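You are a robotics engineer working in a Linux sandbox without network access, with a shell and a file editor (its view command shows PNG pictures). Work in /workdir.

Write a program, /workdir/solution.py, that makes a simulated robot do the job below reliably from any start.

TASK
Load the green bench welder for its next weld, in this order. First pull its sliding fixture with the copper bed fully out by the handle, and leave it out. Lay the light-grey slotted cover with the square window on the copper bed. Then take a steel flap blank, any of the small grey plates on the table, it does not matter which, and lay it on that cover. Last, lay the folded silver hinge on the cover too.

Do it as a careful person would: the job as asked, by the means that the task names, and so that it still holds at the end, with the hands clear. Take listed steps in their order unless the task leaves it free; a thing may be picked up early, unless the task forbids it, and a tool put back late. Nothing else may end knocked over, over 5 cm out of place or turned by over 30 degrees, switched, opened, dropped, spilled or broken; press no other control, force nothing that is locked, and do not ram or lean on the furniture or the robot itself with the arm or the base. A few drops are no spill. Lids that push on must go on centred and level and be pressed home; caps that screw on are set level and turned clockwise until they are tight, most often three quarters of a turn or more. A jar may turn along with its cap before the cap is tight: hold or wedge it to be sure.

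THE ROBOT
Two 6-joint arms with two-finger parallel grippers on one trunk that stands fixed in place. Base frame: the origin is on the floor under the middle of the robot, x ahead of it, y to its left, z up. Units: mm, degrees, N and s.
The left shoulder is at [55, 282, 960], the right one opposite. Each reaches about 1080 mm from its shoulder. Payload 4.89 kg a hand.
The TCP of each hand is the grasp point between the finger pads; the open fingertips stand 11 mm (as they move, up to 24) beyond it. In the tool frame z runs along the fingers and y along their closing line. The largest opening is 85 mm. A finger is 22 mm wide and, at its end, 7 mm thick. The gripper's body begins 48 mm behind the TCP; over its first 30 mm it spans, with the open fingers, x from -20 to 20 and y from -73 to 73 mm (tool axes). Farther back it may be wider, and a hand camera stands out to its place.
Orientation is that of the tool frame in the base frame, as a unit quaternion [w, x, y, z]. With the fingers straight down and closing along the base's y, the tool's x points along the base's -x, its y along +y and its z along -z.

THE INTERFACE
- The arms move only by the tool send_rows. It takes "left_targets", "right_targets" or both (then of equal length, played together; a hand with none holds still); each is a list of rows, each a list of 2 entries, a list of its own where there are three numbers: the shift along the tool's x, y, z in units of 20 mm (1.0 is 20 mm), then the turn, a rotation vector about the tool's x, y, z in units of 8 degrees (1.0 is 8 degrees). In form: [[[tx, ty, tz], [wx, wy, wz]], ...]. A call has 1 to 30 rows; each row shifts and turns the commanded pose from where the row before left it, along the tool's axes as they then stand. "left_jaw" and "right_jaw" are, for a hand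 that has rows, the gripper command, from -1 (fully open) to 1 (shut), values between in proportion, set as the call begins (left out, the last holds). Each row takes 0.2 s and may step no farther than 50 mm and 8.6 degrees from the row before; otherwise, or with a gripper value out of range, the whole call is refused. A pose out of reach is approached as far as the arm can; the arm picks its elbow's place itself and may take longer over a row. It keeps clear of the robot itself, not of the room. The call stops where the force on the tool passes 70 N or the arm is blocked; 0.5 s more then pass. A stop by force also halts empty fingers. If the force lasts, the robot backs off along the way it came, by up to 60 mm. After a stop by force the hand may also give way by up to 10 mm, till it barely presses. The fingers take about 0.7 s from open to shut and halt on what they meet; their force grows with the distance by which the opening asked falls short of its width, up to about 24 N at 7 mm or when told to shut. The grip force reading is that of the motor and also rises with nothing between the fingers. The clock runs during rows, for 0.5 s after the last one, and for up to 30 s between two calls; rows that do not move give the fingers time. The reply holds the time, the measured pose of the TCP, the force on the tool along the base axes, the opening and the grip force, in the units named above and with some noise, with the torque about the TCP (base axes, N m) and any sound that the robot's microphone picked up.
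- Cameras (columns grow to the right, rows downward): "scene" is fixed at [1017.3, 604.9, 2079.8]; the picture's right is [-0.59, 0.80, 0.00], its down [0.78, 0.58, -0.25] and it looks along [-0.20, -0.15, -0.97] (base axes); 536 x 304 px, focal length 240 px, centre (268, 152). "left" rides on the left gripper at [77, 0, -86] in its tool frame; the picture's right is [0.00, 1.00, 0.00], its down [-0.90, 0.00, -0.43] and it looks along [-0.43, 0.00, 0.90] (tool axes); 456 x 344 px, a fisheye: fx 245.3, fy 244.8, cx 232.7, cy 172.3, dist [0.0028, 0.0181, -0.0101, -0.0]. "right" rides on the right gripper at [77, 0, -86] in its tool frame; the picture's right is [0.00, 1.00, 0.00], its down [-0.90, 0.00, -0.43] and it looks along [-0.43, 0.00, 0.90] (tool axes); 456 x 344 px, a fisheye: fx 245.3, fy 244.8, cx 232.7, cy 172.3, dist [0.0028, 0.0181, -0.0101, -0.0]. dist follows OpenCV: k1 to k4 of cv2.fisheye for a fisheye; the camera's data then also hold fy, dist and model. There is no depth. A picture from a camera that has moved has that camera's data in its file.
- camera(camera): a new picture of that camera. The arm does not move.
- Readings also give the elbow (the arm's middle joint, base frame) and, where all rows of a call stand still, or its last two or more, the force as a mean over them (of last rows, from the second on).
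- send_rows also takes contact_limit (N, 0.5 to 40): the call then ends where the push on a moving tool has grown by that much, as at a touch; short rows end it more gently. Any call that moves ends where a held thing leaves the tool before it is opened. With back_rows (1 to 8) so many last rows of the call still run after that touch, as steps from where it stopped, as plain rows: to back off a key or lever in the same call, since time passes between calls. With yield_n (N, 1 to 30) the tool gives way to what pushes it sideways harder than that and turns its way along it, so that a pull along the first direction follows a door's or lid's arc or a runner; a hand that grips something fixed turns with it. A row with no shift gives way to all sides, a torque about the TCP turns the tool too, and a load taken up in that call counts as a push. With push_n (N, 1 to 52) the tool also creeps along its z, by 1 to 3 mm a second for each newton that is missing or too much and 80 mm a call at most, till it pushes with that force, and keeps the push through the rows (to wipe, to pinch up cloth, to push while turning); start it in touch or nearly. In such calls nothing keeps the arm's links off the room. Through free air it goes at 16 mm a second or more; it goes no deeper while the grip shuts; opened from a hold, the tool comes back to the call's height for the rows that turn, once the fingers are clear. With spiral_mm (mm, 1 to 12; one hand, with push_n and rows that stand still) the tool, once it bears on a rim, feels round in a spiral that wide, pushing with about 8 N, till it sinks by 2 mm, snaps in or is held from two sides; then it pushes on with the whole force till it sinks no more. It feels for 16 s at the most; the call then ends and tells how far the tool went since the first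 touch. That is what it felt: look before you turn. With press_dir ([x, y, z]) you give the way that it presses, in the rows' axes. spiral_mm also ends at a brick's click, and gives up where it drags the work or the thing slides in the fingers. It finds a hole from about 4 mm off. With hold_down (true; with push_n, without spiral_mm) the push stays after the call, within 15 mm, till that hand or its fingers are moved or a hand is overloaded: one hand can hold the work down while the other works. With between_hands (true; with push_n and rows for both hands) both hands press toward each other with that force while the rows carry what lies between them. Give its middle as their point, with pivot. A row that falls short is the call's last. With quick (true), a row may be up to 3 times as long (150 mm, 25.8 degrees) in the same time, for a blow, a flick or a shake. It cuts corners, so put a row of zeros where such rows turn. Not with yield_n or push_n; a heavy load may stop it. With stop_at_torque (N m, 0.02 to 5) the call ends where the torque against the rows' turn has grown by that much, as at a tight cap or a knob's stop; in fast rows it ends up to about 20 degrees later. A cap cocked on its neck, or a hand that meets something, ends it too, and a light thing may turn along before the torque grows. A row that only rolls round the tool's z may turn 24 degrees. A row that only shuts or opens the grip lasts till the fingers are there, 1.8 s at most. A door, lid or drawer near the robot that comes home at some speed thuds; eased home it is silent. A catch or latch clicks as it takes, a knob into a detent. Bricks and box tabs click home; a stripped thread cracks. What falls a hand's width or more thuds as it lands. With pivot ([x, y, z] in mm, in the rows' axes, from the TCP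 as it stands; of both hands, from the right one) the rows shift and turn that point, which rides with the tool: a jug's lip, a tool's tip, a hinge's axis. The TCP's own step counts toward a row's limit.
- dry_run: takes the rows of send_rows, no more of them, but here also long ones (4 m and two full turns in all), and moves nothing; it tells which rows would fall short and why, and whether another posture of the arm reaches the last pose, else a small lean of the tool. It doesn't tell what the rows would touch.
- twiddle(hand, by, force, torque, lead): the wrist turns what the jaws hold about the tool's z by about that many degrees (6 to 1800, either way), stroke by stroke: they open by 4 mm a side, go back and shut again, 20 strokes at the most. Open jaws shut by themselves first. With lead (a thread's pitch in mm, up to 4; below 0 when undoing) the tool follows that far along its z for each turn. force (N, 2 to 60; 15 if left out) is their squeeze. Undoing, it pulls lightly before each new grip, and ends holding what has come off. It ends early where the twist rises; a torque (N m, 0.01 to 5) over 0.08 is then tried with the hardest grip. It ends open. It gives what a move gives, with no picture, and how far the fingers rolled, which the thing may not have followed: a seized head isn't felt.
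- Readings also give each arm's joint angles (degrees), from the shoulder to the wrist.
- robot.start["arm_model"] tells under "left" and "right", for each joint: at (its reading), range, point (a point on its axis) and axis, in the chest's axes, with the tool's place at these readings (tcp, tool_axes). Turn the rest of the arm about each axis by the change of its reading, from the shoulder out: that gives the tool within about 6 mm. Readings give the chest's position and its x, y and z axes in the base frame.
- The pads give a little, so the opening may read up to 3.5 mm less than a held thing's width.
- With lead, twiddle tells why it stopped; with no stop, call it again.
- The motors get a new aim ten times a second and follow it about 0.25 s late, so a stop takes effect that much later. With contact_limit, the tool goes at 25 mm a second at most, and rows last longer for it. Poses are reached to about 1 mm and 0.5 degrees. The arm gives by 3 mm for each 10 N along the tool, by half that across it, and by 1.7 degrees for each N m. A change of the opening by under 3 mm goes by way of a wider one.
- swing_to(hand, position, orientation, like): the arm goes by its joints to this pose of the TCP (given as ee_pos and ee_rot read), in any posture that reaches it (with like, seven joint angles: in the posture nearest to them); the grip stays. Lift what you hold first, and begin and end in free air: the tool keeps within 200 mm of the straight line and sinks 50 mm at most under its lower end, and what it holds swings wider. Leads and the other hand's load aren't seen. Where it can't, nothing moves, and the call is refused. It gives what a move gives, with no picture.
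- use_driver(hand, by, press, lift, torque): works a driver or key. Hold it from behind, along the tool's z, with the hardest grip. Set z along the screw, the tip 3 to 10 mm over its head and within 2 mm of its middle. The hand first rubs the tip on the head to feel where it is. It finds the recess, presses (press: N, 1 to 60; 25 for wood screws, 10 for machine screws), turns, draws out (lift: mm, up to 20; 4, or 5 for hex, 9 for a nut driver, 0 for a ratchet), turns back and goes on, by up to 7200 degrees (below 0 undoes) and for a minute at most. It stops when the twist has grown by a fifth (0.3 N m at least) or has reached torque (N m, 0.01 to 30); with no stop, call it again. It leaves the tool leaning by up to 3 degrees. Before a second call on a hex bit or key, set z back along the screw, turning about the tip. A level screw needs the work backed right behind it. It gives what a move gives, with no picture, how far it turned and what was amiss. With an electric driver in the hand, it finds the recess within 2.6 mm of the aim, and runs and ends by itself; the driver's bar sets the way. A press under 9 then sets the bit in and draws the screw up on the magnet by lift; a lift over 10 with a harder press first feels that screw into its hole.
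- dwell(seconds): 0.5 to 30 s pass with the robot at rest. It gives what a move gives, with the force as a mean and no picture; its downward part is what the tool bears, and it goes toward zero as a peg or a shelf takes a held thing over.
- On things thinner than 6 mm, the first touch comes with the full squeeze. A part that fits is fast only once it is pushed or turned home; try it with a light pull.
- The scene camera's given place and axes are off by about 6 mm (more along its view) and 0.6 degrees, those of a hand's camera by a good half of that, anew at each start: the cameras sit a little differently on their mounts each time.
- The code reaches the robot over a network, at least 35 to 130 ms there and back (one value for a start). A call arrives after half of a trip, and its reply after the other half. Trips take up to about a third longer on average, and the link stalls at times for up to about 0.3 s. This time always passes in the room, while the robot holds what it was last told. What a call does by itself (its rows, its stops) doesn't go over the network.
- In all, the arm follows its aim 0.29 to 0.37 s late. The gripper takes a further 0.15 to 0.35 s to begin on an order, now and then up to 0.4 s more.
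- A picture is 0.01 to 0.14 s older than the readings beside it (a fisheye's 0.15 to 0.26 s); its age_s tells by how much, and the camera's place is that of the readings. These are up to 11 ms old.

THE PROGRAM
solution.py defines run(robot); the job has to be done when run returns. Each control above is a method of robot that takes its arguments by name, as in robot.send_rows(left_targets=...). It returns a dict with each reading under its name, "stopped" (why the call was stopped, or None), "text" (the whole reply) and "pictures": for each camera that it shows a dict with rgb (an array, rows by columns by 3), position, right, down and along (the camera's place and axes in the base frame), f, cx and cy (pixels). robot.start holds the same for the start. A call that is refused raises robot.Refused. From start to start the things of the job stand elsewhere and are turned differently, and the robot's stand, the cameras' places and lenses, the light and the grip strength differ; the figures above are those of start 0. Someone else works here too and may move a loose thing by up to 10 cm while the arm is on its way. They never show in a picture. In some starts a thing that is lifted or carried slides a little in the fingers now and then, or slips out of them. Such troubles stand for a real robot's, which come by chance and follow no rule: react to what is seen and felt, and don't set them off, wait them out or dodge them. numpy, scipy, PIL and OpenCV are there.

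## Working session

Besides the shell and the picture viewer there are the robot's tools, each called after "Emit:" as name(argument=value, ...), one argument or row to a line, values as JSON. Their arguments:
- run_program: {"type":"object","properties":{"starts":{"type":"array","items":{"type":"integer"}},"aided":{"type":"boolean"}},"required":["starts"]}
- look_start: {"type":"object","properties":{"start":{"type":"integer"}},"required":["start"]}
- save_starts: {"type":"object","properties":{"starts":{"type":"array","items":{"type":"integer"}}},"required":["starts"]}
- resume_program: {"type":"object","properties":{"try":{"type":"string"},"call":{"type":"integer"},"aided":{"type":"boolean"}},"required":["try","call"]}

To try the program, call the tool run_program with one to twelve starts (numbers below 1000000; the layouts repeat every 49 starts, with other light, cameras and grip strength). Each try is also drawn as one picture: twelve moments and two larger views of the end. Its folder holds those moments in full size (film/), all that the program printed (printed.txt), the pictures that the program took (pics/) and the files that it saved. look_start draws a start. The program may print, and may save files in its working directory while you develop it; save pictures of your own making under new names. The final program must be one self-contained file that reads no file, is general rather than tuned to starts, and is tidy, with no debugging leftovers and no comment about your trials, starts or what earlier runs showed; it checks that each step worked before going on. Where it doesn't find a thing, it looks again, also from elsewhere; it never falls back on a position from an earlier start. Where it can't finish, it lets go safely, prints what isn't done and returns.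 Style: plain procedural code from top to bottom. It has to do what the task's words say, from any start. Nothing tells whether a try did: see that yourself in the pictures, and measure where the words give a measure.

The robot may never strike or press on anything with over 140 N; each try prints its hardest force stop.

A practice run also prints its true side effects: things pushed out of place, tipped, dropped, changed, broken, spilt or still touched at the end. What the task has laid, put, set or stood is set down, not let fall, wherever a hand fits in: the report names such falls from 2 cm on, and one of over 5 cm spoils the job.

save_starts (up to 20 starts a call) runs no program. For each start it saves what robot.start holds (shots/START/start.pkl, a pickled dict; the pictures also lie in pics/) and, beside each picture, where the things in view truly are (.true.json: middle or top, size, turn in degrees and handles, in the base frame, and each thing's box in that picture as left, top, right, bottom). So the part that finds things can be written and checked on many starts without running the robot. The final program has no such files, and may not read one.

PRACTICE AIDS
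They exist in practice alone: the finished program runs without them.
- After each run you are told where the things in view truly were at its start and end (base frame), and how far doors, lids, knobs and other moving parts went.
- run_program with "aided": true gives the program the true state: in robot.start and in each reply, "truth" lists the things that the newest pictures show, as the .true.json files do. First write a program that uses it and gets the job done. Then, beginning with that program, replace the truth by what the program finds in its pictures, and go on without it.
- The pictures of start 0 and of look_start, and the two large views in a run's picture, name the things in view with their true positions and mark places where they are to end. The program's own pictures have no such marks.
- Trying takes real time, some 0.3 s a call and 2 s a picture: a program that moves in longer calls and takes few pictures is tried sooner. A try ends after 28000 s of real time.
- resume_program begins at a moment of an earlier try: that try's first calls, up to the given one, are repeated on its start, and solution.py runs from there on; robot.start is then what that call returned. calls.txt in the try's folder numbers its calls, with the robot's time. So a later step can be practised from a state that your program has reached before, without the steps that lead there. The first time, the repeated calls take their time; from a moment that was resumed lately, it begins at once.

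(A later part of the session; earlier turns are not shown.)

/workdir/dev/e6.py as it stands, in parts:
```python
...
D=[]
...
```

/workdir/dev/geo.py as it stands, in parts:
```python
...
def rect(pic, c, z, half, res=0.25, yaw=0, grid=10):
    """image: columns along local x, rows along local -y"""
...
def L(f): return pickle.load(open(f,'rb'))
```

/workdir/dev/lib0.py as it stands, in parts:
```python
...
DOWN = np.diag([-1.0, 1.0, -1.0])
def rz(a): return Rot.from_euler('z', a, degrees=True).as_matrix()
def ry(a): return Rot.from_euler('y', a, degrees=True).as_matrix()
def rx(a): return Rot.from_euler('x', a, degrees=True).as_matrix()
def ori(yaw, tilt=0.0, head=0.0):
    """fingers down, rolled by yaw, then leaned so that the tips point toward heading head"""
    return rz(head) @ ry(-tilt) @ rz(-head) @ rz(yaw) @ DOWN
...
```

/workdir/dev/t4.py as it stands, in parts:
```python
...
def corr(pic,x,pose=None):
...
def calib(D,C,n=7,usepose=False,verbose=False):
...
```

View /workdir/dev/a.png

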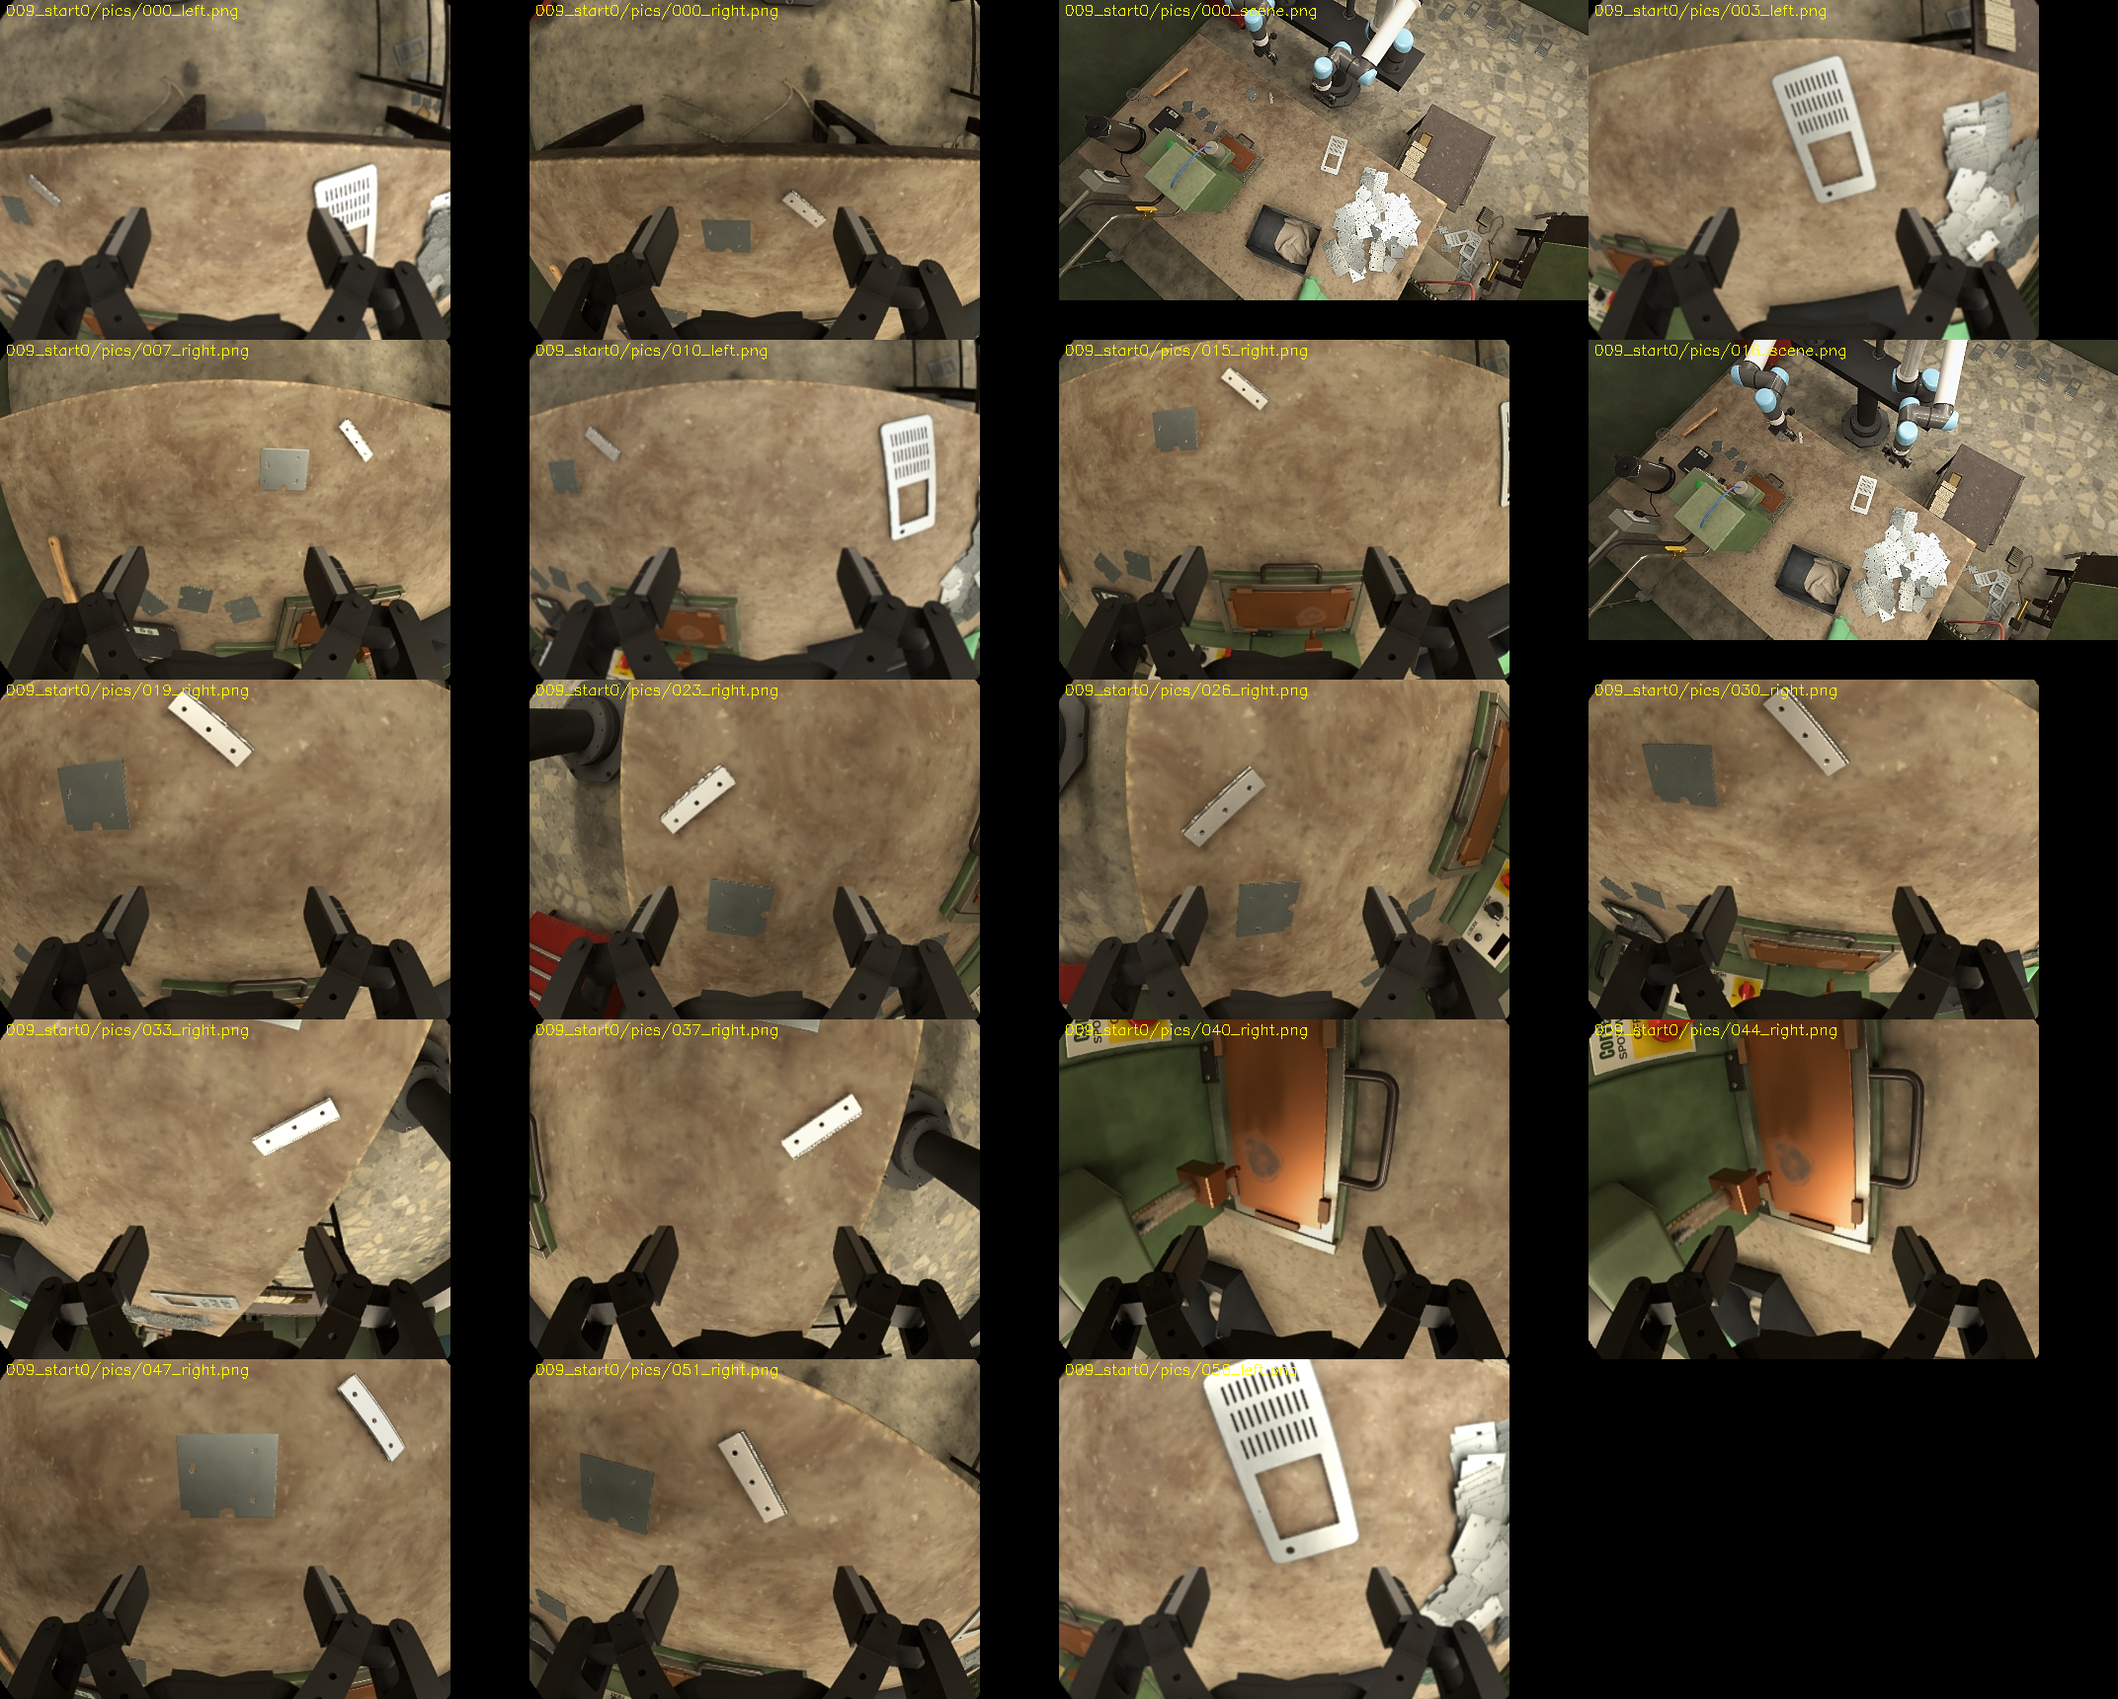

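```bash
cd /workdir; cat dev/tab.py; python3 dev/tab.py; python3 - <<'E'
import pickle,numpy as np
s=pickle.load(open('shots/0/start.pkl','rb'))
print(s.keys())
print(s['arm_model'])
E
```

```text
import json,pickle
for s in range(35):
    d=pickle.load(open(f'shots/{s}/start.pkl','rb'))
    seen={}
    for c in ['scene','left','right']:
        for t in json.load(open(f'shots/{s}/pics/000_{c}.true.json'))['things']:
            seen[(t['name'],str(t.get('centre',t.get('top'))))]=t
    o=f'{s:2d} '
    for (n,c),t in seen.items():
        if n=='welding shuttle': o+=f"SH {t['handles'][0]} ax{t['axis'][:2]} {t['now']} {t['shut_open']} | "
    for (n,c),t in seen.items():
        if n=='slotted vent cover': o+=f"CV {c} {t['yaw']} | "
    for (n,c),t in seen.items():
        if n=='butt hinge': o+=f"HG {c} {t['yaw']} | "
    for (n,c),t in seen.items():
        if n=='steel flap blank' and t['tilt']<1: o+=f"FL {c} {t['yaw']} | "
    print(o.replace('.0',''), set(n for n,c in seen)-{'welding shuttle','slotted vent cover','butt hinge','steel flap blank','welding nest'})
    print('      ',d['left_ee_pos'],d['right_ee_pos'],d['pictures']['scene']['position'],d['pictures']['scene']['f'],d['pictures']['left']['f'],d['chest position'])
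 0 SH [950, 10, 777] ax[-1, 0] 0 [0, 105] | CV [730, 466, 754] 108 | HG [666, -55, 753] 137 | FL [720, -170, 751] 0 |  set()
       [564.2, 266.3, 952.2] [547.3, -121.5, 944.8] [1017.3  604.9 2079.8] 240.0 245.3 [0.0, -0.1, 960.0]
 1 SH [950, -90, 777] ax[-1, 0] 0 [0, 105] | CV [742, 393, 754] 169 | HG [640, 19, 753] -135 | FL [720, -270, 751] 0 |  set()
       [638.4, 386.5, 970.7] [684.1, -277.3, 1007.9] [ 972.8  417.9 2072.1] 251.4 245.3 [0.1, 0.2, 960.0]
 2 SH [950, -90, 777] ax[-1, 0] 0 [0, 105] | CV [719, 289, 754] 85 | HG [716, 13, 753] 12 | FL [720, -270, 751] 0 |  set()
       [580.9, 291.8, 1035.8] [594.1, -212.1, 991.2] [ 793.7  191.3 2119.4] 234.1 245.3 [0.1, -0.0, 959.9]
 3 SH [1000, -40, 777] ax[-1, 0] 0 [0, 105] | CV [796, 135, 754] 84 | HG [681, -102, 753] 161 | FL [770, -220, 751] 0 |  set()
       [664.5, 245.2, 1019.1] [673.9, -246.7, 1018.7] [ 868.7  445.9 2098.4] 209.4 245.3 [-0.0, -0.0, 960.1]
 4 SH [950, -90, 777] ax[-1, 0] 0 [0, 105] | CV [809, 358, 754] -140 | HG [762, 11, 753] -115 | FL [720, -270, 751] 0 |  set()
       [527.1, 191.1, 1001.5] [568.2, -267.7, 970.2] [ 856.3  711.4 2042.1] 231.5 245.3 [0.1, 0.0, 960.0]
 5 SH [950, 10, 777] ax[-1, 0] 0 [0, 105] | CV [811, 500, 754] 136 | HG [813, 141, 753] 14 | FL [720, -170, 751] 0 |  set()
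       [618.1, 455.8, 1022.9] [553.7, -85.9, 949.3] [ 967.8  275.4 2121.4] 339.5 245.3 [0.1, -0.2, 960.0]
 6 SH [900, -90, 777] ax[-1, 0] 0 [0, 105] | CV [609, 239, 754] -23 | HG [616, -161, 753] 59 | FL [670, -270, 751] 0 |  set()
       [688.1, 297.0, 1018.7] [543.9, -257.2, 1020.6] [ 634.8  230.6 2103.1] 340.2 245.3 [-0.1, 0.1, 960.0]
 7 SH [900, -40, 777] ax[-1, 0] 0 [0, 105] | CV [618, 260, 754] 33 | HG [620, -74, 753] 2 | FL [670, -220, 751] 0 |  set()
       [701.2, 305.3, 1017.2] [671.6, -197.9, 993.1] [ 791.   209.  2112.9] 335.4 245.3 [0.0, -0.1, 960.2]
 8 SH [950, 10, 777] ax[-1, 0] 0 [0, 105] | CV [721, 159, 754] -87 | HG [691, -28, 753] 75 | FL [720, -170, 751] 0 |  set()
       [558.9, 222.3, 958.4] [534.5, -267.8, 971.8] [1011.4  756.3 2047.8] 231.5 245.3 [-0.0, 0.1, 960.2]
 9 SH [950, -40, 777] ax[-1, 0] 0 [0, 105] | CV [647, 403, 754] 166 | HG [784, -92, 753] 149 | FL [720, -220, 751] 0 |  set()
       [662.2, 268.6, 1015.9] [725.1, -229.8, 947.5] [ 809.2  545.8 2103.7] 208.1 245.3 [0.2, -0.1, 960.1]
10 SH [950, -40, 777] ax[-1, 0] 0 [0, 105] | CV [742, 341, 754] 109 | HG [797, 42, 753] -59 | FL [720, -220, 751] 0 |  set()
       [645.0, 306.1, 939.5] [627.9, -156.8, 992.8] [ 663.3  707.2 2044.4] 268.0 245.3 [-0.0, 0.0, 959.9]
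11 SH [1000, -40, 777] ax[-1, 0] 0 [0, 105] | CV [808, 182, 754] -159 | HG [843, -6, 753] 158 | FL [770, -220, 751] 0 |  set()
       [645.0, 310.1, 963.1] [596.9, -208.7, 1044.0] [ 780.9  298.8 2116.8] 258.9 245.3 [0.1, -0.1, 959.9]
12 SH [1000, -40, 777] ax[-1, 0] 0 [0, 105] | CV [715, 437, 754] -166 | FL [770, -220, 751] 0 |  set()
       [540.7, 243.7, 1006.4] [543.4, -137.4, 1017.9] [ 847.9  433.7 2113.1] 211.1 245.3 [-0.0, 0.1, 960.0]
13 SH [950, -40, 777] ax[-1, 0] 0 [0, 105] | CV [778, 457, 754] -70 | HG [793, -185, 753] -22 | FL [720, -220, 751] 0 |  set()
       [709.8, 299.7, 984.9] [603.1, -262.3, 1037.4] [ 744.6  324.8 2106.2] 274.4 245.3 [-0.0, 0.1, 960.1]
14 SH [950, -90, 777] ax[-1, 0] 0 [0, 105] | CV [836, 237, 754] 68 | HG [653, -161, 753] 15 | FL [720, -270, 751] 0 |  set()
       [658.9, 201.9, 1024.2] [602.1, -215.8, 948.1] [1004.4  441.1 2086.8] 252.1 245.3 [0.1, -0.2, 959.8]
15 SH [950, -40, 777] ax[-1, 0] 0 [0, 105] | CV [822, 97, 754] -11 | HG [725, -105, 753] 127 | FL [720, -220, 751] 0 |  set()
       [650.9, 216.9, 1007.5] [523.7, -287.6, 1001.0] [ 773.3  684.5 2066.5] 244.3 245.3 [-0.1, -0.0, 960.0]
16 SH [900, -90, 777] ax[-1, 0] 0 [0, 105] | CV [677, 264, 754] 175 | HG [786, 156, 753] 98 | FL [670, -270, 751] 0 |  set()
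       [577.4, 309.8, 953.3] [719.8, -245.3, 957.2] [1005.   688.5 2037.3] 227.7 245.3 [0.1, 0.1, 960.1]
17 SH [950, -40, 777] ax[-1, 0] 0 [0, 105] | CV [826, 189, 754] -96 | HG [799, 47, 753] 72 | FL [720, -220, 751] 0 |  set()
       [529.9, 182.8, 1038.8] [629.1, -295.8, 992.3] [ 748.   238.1 2117.4] 364.9 245.3 [0.0, -0.2, 960.0]
18 SH [1000, -40, 777] ax[-1, 0] 0 [0, 105] | CV [831, 343, 754] 52 | HG [708, -59, 753] 115 | FL [770, -220, 751] 0 |  set()
       [522.4, 203.4, 983.1] [617.0, -193.5, 1027.9] [ 980.1  148.6 2095. ] 369.8 245.3 [-0.1, -0.1, 960.1]
19 SH [1000, -40, 777] ax[-1, 0] 0 [0, 105] | CV [792, 190, 754] 73 | HG [733, -60, 753] -69 | FL [770, -220, 751] 0 |  set()
       [650.1, 252.2, 1042.7] [620.4, -236.8, 1039.9] [ 964.8  526.1 2098. ] 233.1 245.3 [-0.0, 0.0, 959.9]
20 SH [950, -40, 777] ax[-1, 0] 0 [0, 105] | CV [690, 432, 754] 125 | HG [688, 139, 753] 67 | FL [720, -220, 751] 0 |  set()
       [506.8, 338.7, 1021.3] [545.9, -127.9, 1010.5] [ 860.6  586.4 2090.1] 214.8 245.3 [-0.1, -0.1, 959.9]
21 SH [950, -40, 777] ax[-1, 0] 0 [0, 105] | CV [733, 287, 754] -53 | HG [716, 53, 753] 157 | FL [720, -220, 751] 0 |  set()
       [644.4, 311.0, 986.4] [620.6, -180.0, 1023.9] [ 863.7  610.5 2089.4] 233.8 245.3 [0.0, 0.1, 960.1]
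22 SH [950, -40, 777] ax[-1, 0] 0 [0, 105] | CV [784, 293, 754] 0 | HG [661, 145, 753] 109 | FL [720, -220, 751] 0 |  set()
       [636.2, 299.8, 981.2] [637.2, -234.8, 937.1] [ 754.8  557.9 2086.3] 242.5 245.3 [0.1, 0.1, 960.0]
23 SH [1000, -40, 777] ax[-1, 0] 0 [0, 105] | CV [709, 335, 754] -174 | HG [841, -57, 753] 43 | FL [770, -220, 751] 0 |  set()
       [595.6, 239.4, 987.7] [697.1, -316.7, 977.5] [1072.1  682.8 2060.5] 225.5 245.3 [-0.0, 0.1, 959.9]
24 SH [950, 10, 777] ax[-1, 0] 0 [0, 105] | CV [821, 330, 754] 149 | HG [692, 159, 753] 10 | FL [720, -170, 751] 0 |  set()
       [560.0, 387.3, 943.7] [707.8, -269.4, 939.9] [ 834.4  651.9 2088.5] 219.0 245.3 [-0.0, 0.0, 960.0]
25 SH [900, -90, 777] ax[-1, 0] 0 [0, 105] | CV [636, 362, 754] 135 | HG [729, -35, 753] 105 | FL [670, -270, 751] 0 |  set()
       [542.8, 250.6, 969.9] [654.3, -287.7, 1032.8] [ 587.4  353.  2100.7] 236.5 245.3 [0.0, -0.2, 959.9]
26 SH [900, -40, 777] ax[-1, 0] 0 [0, 105] | CV [738, 269, 754] 37 | HG [777, -55, 753] 69 | FL [670, -220, 751] 0 |  set()
       [653.2, 248.2, 975.2] [651.1, -304.4, 972.0] [ 584.5  432.6 2098.7] 220.2 245.3 [0.0, -0.1, 959.8]
27 SH [900, -40, 777] ax[-1, 0] 0 [0, 105] | CV [593, 406, 754] -179 | HG [581, -101, 753] 97 | FL [670, -220, 751] 0 |  set()
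       [711.9, 287.9, 994.3] [727.3, -285.4, 946.9] [ 777.9  758.1 2025.1] 215.6 245.3 [0.1, 0.0, 960.0]
28 SH [950, -40, 777] ax[-1, 0] 0 [0, 105] | CV [736, 191, 754] -74 | HG [650, -64, 753] -50 | FL [720, -220, 751] 0 |  set()
       [655.9, 282.5, 973.3] [581.3, -308.5, 973.3] [ 639.4  630.9 2053.7] 249.5 245.3 [0.1, 0.1, 960.1]
29 SH [950, -40, 777] ax[-1, 0] 0 [0, 105] | CV [720, 314, 754] -131 | HG [617, 132, 753] -98 | FL [720, -220, 751] 0 |  set()
       [540.5, 328.7, 990.9] [724.7, -315.8, 995.1] [ 749.4  253.6 2100.6] 367.9 245.3 [-0.1, -0.0, 960.1]
30 SH [1000, -90, 777] ax[-1, 0] 0 [0, 105] | CV [750, 332, 754] 63 | HG [799, -85, 753] 5 | FL [770, -270, 751] 0 |  set()
       [723.2, 280.1, 957.0] [665.3, -270.5, 973.9] [ 890.5  528.4 2096.2] 218.7 245.3 [-0.0, -0.2, 960.3]
31 SH [1000, -40, 777] ax[-1, 0] 0 [0, 105] | CV [759, 375, 754] 42 | HG [657, -121, 753] 3 | FL [770, -220, 751] 0 |  set()
       [580.6, 334.2, 965.4] [727.1, -266.4, 961.2] [ 913.5  658.8 2052.3] 212.6 245.3 [0.1, -0.1, 959.9]
32 SH [950, 10, 777] ax[-1, 0] 0 [0, 105] | CV [688, 515, 754] 117 | HG [624, -46, 753] -165 | FL [720, -170, 751] 0 |  set()
       [494.8, 373.3, 978.2] [673.3, -239.2, 975.9] [ 933.9  599.4 2061.6] 213.1 245.3 [-0.1, 0.0, 960.1]
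33 SH [950, -40, 777] ax[-1, 0] 0 [0, 105] | CV [688, 227, 754] -56 | HG [685, -3, 753] -29 | FL [720, -220, 751] 0 |  set()
       [539.8, 286.0, 950.0] [538.2, -156.3, 1009.2] [ 726.7  403.9 2109.5] 261.3 245.3 [0.1, 0.1, 959.9]
34 SH [950, -40, 777] ax[-1, 0] 0 [0, 105] | CV [716, 246, 754] 54 | HG [797, 54, 753] -10 | FL [720, -220, 751] 0 |  set()
       [526.8, 191.4, 1033.4] [692.4, -201.8, 996.3] [ 724.3  258.3 2116. ] 270.0 245.3 [0.1, 0.2, 960.1]
dict_keys(['stopped', 'text', 'time_s', 'left_ee_pos', 'left_ee_rot', 'left_force', 'left_wrist_torque', 'left_grip_width', 'left_grasp_force', 'left_joint angles', 'left_elbow', 'right_ee_pos', 'right_ee_rot', 'right_force', 'right_wrist_torque', 'right_grip_width', 'right_grasp_force', 'right_joint angles', 'right_elbow', 'chest position', 'chest axes', 'pictures', 'arm_model'])
{'left': {'at': [2.2, 8.72, 0.0, 109.58, 118.32, 89.98, 2.2], 'range': [[-170.0, 170.0], [-95.0, 112.0], [0.0, 0.0], [2.0, 164.0], [-66.0, 273.0], [-170.0, 170.0], [-175.0, 175.0]], 'point': [[60.0, 420.0, 0.0], [54.7, 282.1, 0.0], [54.7, 282.1, 0.0], [124.1, 410.5, 420.1], [469.0, 397.3, 234.2], [464.2, 270.4, 234.2], [564.1, 266.5, 134.3]], 'axis': [[0.0, 0.0, -1.0], [0.0384, 0.9993, 0.0], [0.0, 0.0, 0.0], [0.0384, 0.9993, 0.0], [-0.0384, -0.9993, 0.0], [0.9993, -0.0384, 0.0003], [-0.0003, 0.0003, 1.0]], 'slides': [False, False, False, False, False, False, False], 'tcp': [564.2, 266.5, -7.8], 'tool_axes': [[-1.0, 0.0, -0.0003], [0.0, 1.0, -0.0003], [0.0003, -0.0003, -1.0]]}, 'right': {'at': [17.94, 14.92, 0.0, 103.07, 118.0, 90.0, 17.96], 'range': [[-170.0, 170.0], [-95.0, 112.0], [0.0, 0.0], [2.0, 164.0], [-66.0, 273.0], [-170.0, 170.0], [-175.0, 175.0]], 'point': [[60.0, -420.0, 0.0], [17.5, -288.7, 0.0], [17.5, -288.7, 0.0], [161.9, -379.6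, 410.7], [491.3, -273.0, 226.7], [452.1, -152.2, 226.7], [547.3, -121.4, 126.7]], 'axis': [[0.0, 0.0, 1.0], [-0.308, 0.9514, 0.0], [0.0, 0.0, 0.0], [-0.308, 0.9514, 0.0], [0.308, -0.9514, 0.0], [-0.9514, -0.308, -0.0002], [0.0002, 0.0001, -1.0]], 'slides': [False, False, False, False, False, False, False], 'tcp': [547.3, -121.4, -15.3], 'tool_axes': [[-1.0, 0.0003, -0.0002], [0.0003, 1.0, 0.0001], [0.0002, 0.0001, -1.0]]}}
```

```bash
cd /workdir; cat > dev/t6.py <<'E'
import sys; sys.path.insert(0,'dev')
import numpy as np,pickle
from lib0 import rz,rx,ry,DOWN,ori,tip
def arm(h,p,R):
    s=1 if h=='right' else -1
    b=np.array([60,-420*s,960.]); W=p-242*R[:,2]-b
    psi=np.arctan2(W[1],W[0])-np.arcsin(134*s/np.hypot(W[0],W[1]))
    u=np.array([np.cos(psi),np.sin(psi),0]); n=np.array([-u[1],u[0],0])
    a=np.cross(R[:,2],n); a/=np.linalg.norm(a)
    P=W-100*a
    return 817-np.hypot(P@u,P[2]), np.degrees(np.arctan2(n@R[:,0],n@R[:,1]))
for s in (0,3,11):
    d=pickle.load(open(f'runs/009_start{s}/data.pkl','rb'))
    for a in d['D']:
        if a['name'] in('n0','n1','k4','k2','s3','cover'): print(s,a['name'],a['pose'][0],np.round(arm(a['hand'],*a['pose']),1),a['q'],a['stop'])
print()
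for hx,hy in ((950,10),(1000,-90),(1000,-40),(1000,10)):
    N=np.array([hx+5,hy,786.])
    print(hx,hy)
    for wy in (1,-1):
      for h in ('right','left'):
        sg=1 if h=='right' else -1
        o=[]
        for phi,th in ((0,0),(25,0),(30,0),(35,0),(25,5),(25,10)):
            R=ry(-th)@rx(phi*sg)@rz(90*sg)@DOWN
            p=N+[-43,16*wy,4+15]-R@[11,0,24]*[1,1,1]
            o.append(arm(h,p,R)[0])
        o2=[]
        for dx in (14,-34):
          for t in (25,30,35):
            R=ori(0,t,0); p=N+[dx,-42*wy,8+15]-R@[11,0,15]
            o2.append(arm(h,p,R)[0])
        print('  window',wy,h,'cover',np.round(o),'flap/hinge',np.round(o2))
E
python3 dev/t6.py
```

```text
0 s3 [ 765.7    4.6 1013.5] [45.5 21.7] [21.7, 49.0, 0.0, 38.6, 87.6, 90.0, 21.7] None
0 k2 [682.5 -73.7 859.1] [281.5  99.8] [20.9, 34.0, 0.0, 98.2, 152.5, 97.8, 99.8] None
0 k4 [714.1 -49.3 870.9] [206.6 -86.5] [12.4, 38.5, 0.0, 83.4, 127.4, 68.6, -86.4] None
0 n0 [974.7  33.9 909.4] [ -0.3 -71.4] [20.0, 81.3, 0.0, 1.9, 112.5, 94.7, -71.4] None
0 n1 [974.9  31.4 909.9] [  0.4 -68. ] [19.9, 80.8, 0.0, 2.8, 112.8, 95.0, -67.9] None
0 cover [767.6 467.6 902.9] [192.6  14.7] [-14.7, 34.5, 0.0, 80.4, 114.9, 90.0, -14.8] None
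3 s3 [ 760.4   -0.1 1007.8] [54.2 21.5] [21.5, 47.5, 0.0, 42.0, 89.6, 90.0, 21.5] None
3 k2 [ 733.6 -125.5  858.7] [262.5  94.2] [15.0, 36.1, 0.0, 94.7, 151.6, 95.6, 94.3] None
3 k4 [763.6 -99.6 870.6] [176.3 -91.7] [7.6, 41.8, 0.0, 76.8, 121.8, 68.2, -91.6] None
3 n0 [989.4 -21.9 902.9] [  0.2 -76.2] [16.1, 81.2, 0.0, 1.1, 108.0, 92.3, -76.2] None
3 n1 [990.  -22.9 902.4] [ -0.1 -74.2] [16.1, 80.7, 0.0, 2.2, 108.7, 92.5, -74.2] None
3 cover [832.5 133.9 903.1] [ 80.6 -11. ] [11.0, 50.9, 0.0, 51.4, 102.2, 90.0, 10.9] None
11 s3 [ 762.2    5.9 1010.6] [48.8 21.8] [21.8, 48.5, 0.0, 39.9, 88.4, 90.0, 21.9] None
11 k2 [ 732.9 -125.5  860.5] [264.   93.8] [15.0, 35.8, 0.0, 94.9, 152.0, 95.4, 93.9] None
11 k4 [762.9 -99.7 869.1] [177.5 -91.4] [7.6, 41.8, 0.0, 77.0, 122.0, 68.2, -91.4] None
11 n0 [990.  -23.  906.6] [  0.2 -75.8] [16.1, 80.2, 0.0, 2.8, 108.9, 92.5, -75.9] None
11 n1 [991.  -24.9 907.3] [  0.  -72.3] [16.1, 80.9, 0.0, 1.3, 108.2, 92.8, -72.3] None
11 cover [843.8 181.4 903.6] [84.8 -7.5] [7.5, 50.1, 0.0, 52.8, 102.9, 90.0, 7.5] None

950 10
  window 1 right cover [-48.   4.  12.  20.  23.  42.] flap/hinge [19. 34. 48. 62. 78. 91.]
  window 1 left cover [-24.  22.  29.  36.  42.  61.] flap/hinge [-11.   4.  17.  31.  46.  59.]
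  window -1 right cover [-33.  15.  23.  30.  35.  54.] flap/hinge [-21.  -6.   7.  21.  36.  49.]
  window -1 left cover [-38.  11.  19.  27.  31.  50.] flap/hinge [ 27.  43.  57.  71.  87. 100.]
1000 -90
  window 1 right cover [-51. -12.  -6.  -0.   9.  29.] flap/hinge [ 9. 26. 40. 55. 71. 86.]
  window 1 left cover [-115.  -61.  -52.  -44.  -42.  -24.] flap/hinge [-105.  -91.  -78.  -65.  -51.  -38.]
  window -1 right cover [-40.  -4.   1.   6.  17.  37.] flap/hinge [-21.  -5.   9.  24.  39.  53.]
  window -1 left cover [-131.  -75.  -65.  -57.  -56.  -38.] flap/hinge [-63. -48. -34. -20.  -6.   8.]
1000 -40
  window 1 right cover [-70. -26. -19. -13.  -6.  13.] flap/hinge [-8.  8. 22. 37. 53. 67.]
  window 1 left cover [-91. -42. -34. -27. -23.  -4.] flap/hinge [-79. -65. -52. -38. -23. -10.]
  window -1 right cover [-58. -17. -10.  -4.   4.  23.] flap/hinge [-42. -26. -13.   2.  17.  30.]
  window -1 left cover [-106.  -54.  -46.  -38.  -35.  -17.] flap/hinge [-40. -24. -11.   3.  19.  32.]
1000 10
  window 1 right cover [-92. -43. -35. -28. -23.  -5.] flap/hinge [-27. -12.   2.  17.  32.  46.]
  window 1 left cover [-70. -26. -19. -12.  -6.  14.] flap/hinge [-55. -40. -27. -13.   2.  16.]
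  window -1 right cover [-78. -32. -25. -18. -12.   7.] flap/hinge [-65. -50. -36. -22.  -8.   6.]
  window -1 left cover [-83. -36. -28. -21. -16.   3.] flap/hinge [-19.  -3.  11.  25.  41.  55.]
```

```bash
cd /workdir; cat dev/t5.py; cat > dev/t7.py <<'E'
import sys; sys.path.insert(0,'dev')
from t4 import *
out={}
for s in (0,3,5,6,9,11,13,15,16,17,26,27):
    d=L(f'runs/009_start{s}/data.pkl'); D=[a for a in d['D'] if a['name'][0]=='k' or a['name'] in('s1','s3','flap','hinge')]
    H=np.array(d['T']['welding shuttle']['handles'][0]); C=[H[0]-230,H[1]-50]
    x,m,e,fr=calib(D,C,7,False); print(s,x,m,'%.2f %.2f'%(e,fr)); out[s]=x
pickle.dump(out,open('dev/cal009.pkl','wb'))
E
python3 dev/t7.py
```

```text
import sys; sys.path.insert(0,'dev')
from t4 import *
for s in (0,3,5,6,9,11,13,15,16,17,26,27):
    d=L(f'runs/009_start{s}/data.pkl'); D=[a for a in d['D'] if a['name'][0]=='k' or a['name'] in('s1','s3','flap','hinge')]
    H=np.array(d['T']['welding shuttle']['handles'][0]); C=[H[0]-230,H[1]-80]
    for n,up in ((7,False),(7,True),(8,False),(8,True)):
        x,m,e,fr=calib(D,C,n,up); print(s,n,up,x,m,'%.2f %.2f'%(e,fr))
d=L(f'runs/009_start0/data.pkl')
for a in d['D']:
    p,R=a['pose']; c=a['pic']
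    print(a['name'],R.T@(c['position']-p),R.T@c['along']*1000,R.T@c['right']*1000, a['q'])
0 [  2.49   0.78  -3.05  -0.19  -0.06  -0.01 751.37] 3486 0.31 0.86
3 [  0.13  -2.39   4.92  -0.14   0.31   0.15 750.97] 3329 0.23 0.89
5 [ -0.29  -2.39  -0.47  -0.17  -0.11  -0.16 750.78] 2966 0.27 0.99
6 [  2.89   2.99  -3.09   0.23   0.16   0.35 751.09] 3608 0.31 0.86
9 [ -1.83   3.83   3.46  -0.17   0.25   0.2  751.19] 3362 0.29 0.89
11 [ -4.7    1.7   -2.16  -0.37   0.43   0.22 750.67] 3065 0.29 0.93
13 [  2.26   2.87   0.    -0.01   0.24   0.12 750.95] 3278 0.24 0.94
15 [ -1.76  -2.39   3.77  -0.36   0.04  -0.2  750.76] 3404 0.33 0.81
16 [ -0.64   2.67  -1.65  -0.3   -0.35   0.24 751.05] 2897 0.27 0.99
17 [  3.33  -2.06   7.2   -0.03   0.54   0.18 750.67] 2969 0.24 0.98
26 [ -3.8   -1.39   4.72  -0.09   0.47  -0.09 751.  ] 2901 0.26 0.92
27 [  0.94   2.18   1.59   0.01   0.02   0.35 750.68] 3483 0.27 0.91
```

```bash
cd /workdir; cat > dev/t8.py <<'E'
import sys; sys.path.insert(0,'dev')
from t4 import *
cal=L('dev/cal009.pkl')
F=[];Hh=[];N=[]
for s in cal:
    d=L(f'runs/009_start{s}/data.pkl'); D={a['name']:corr(a['pic'],cal[s]) for a in d['D'] if a['hand']=='right'}
    T=d['T']; dz=cal[s][6]-750
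    F.append(rect(D['flap'],T['steel flap blank']['centre'],751+dz,(50,50),0.2,0,0))
    if 'hinge' in D: Hh.append(rect(D['hinge'],T['butt hinge']['centre'],754+dz,(25,50),0.2,T['butt hinge']['yaw'],0))
    H=np.array(T['welding shuttle']['handles'][0])
    N.append(rect(D['n0'],H+[110,0,0],786+dz,(130,150),0.4,0,0))
def grid(im,half,res,g=10):
    im=im.copy(); ov=im.copy()
    for k in range(-300,301,g):
        u=int(round((k+half[0])/res)); v=int(round((half[1]-k)/res))
        cv2.line(ov,(u,0),(u,im.shape[0]),(255,255,0),1); cv2.line(ov,(0,v),(im.shape[1],v),(255,255,0),1)
    return cv2.addWeighted(im,0.8,ov,0.2,0)
m=lambda A:np.median(A,0).astype(np.uint8)
cv2.imwrite('dev/a.png',np.vstack([np.hstack([grid(m(F),(50,50),.2),grid(m(Hh),(25,50),.2),F[1],Hh[1]]),np.hstack(Hh[2:8])]))
cv2.imwrite('dev/b.png',np.hstack([grid(N[0],(130,150),.4),grid(N[3],(130,150),.4),grid(N[8],(130,150),.4)]))
E
python3 dev/t8.py
```

```text
(no output)
```

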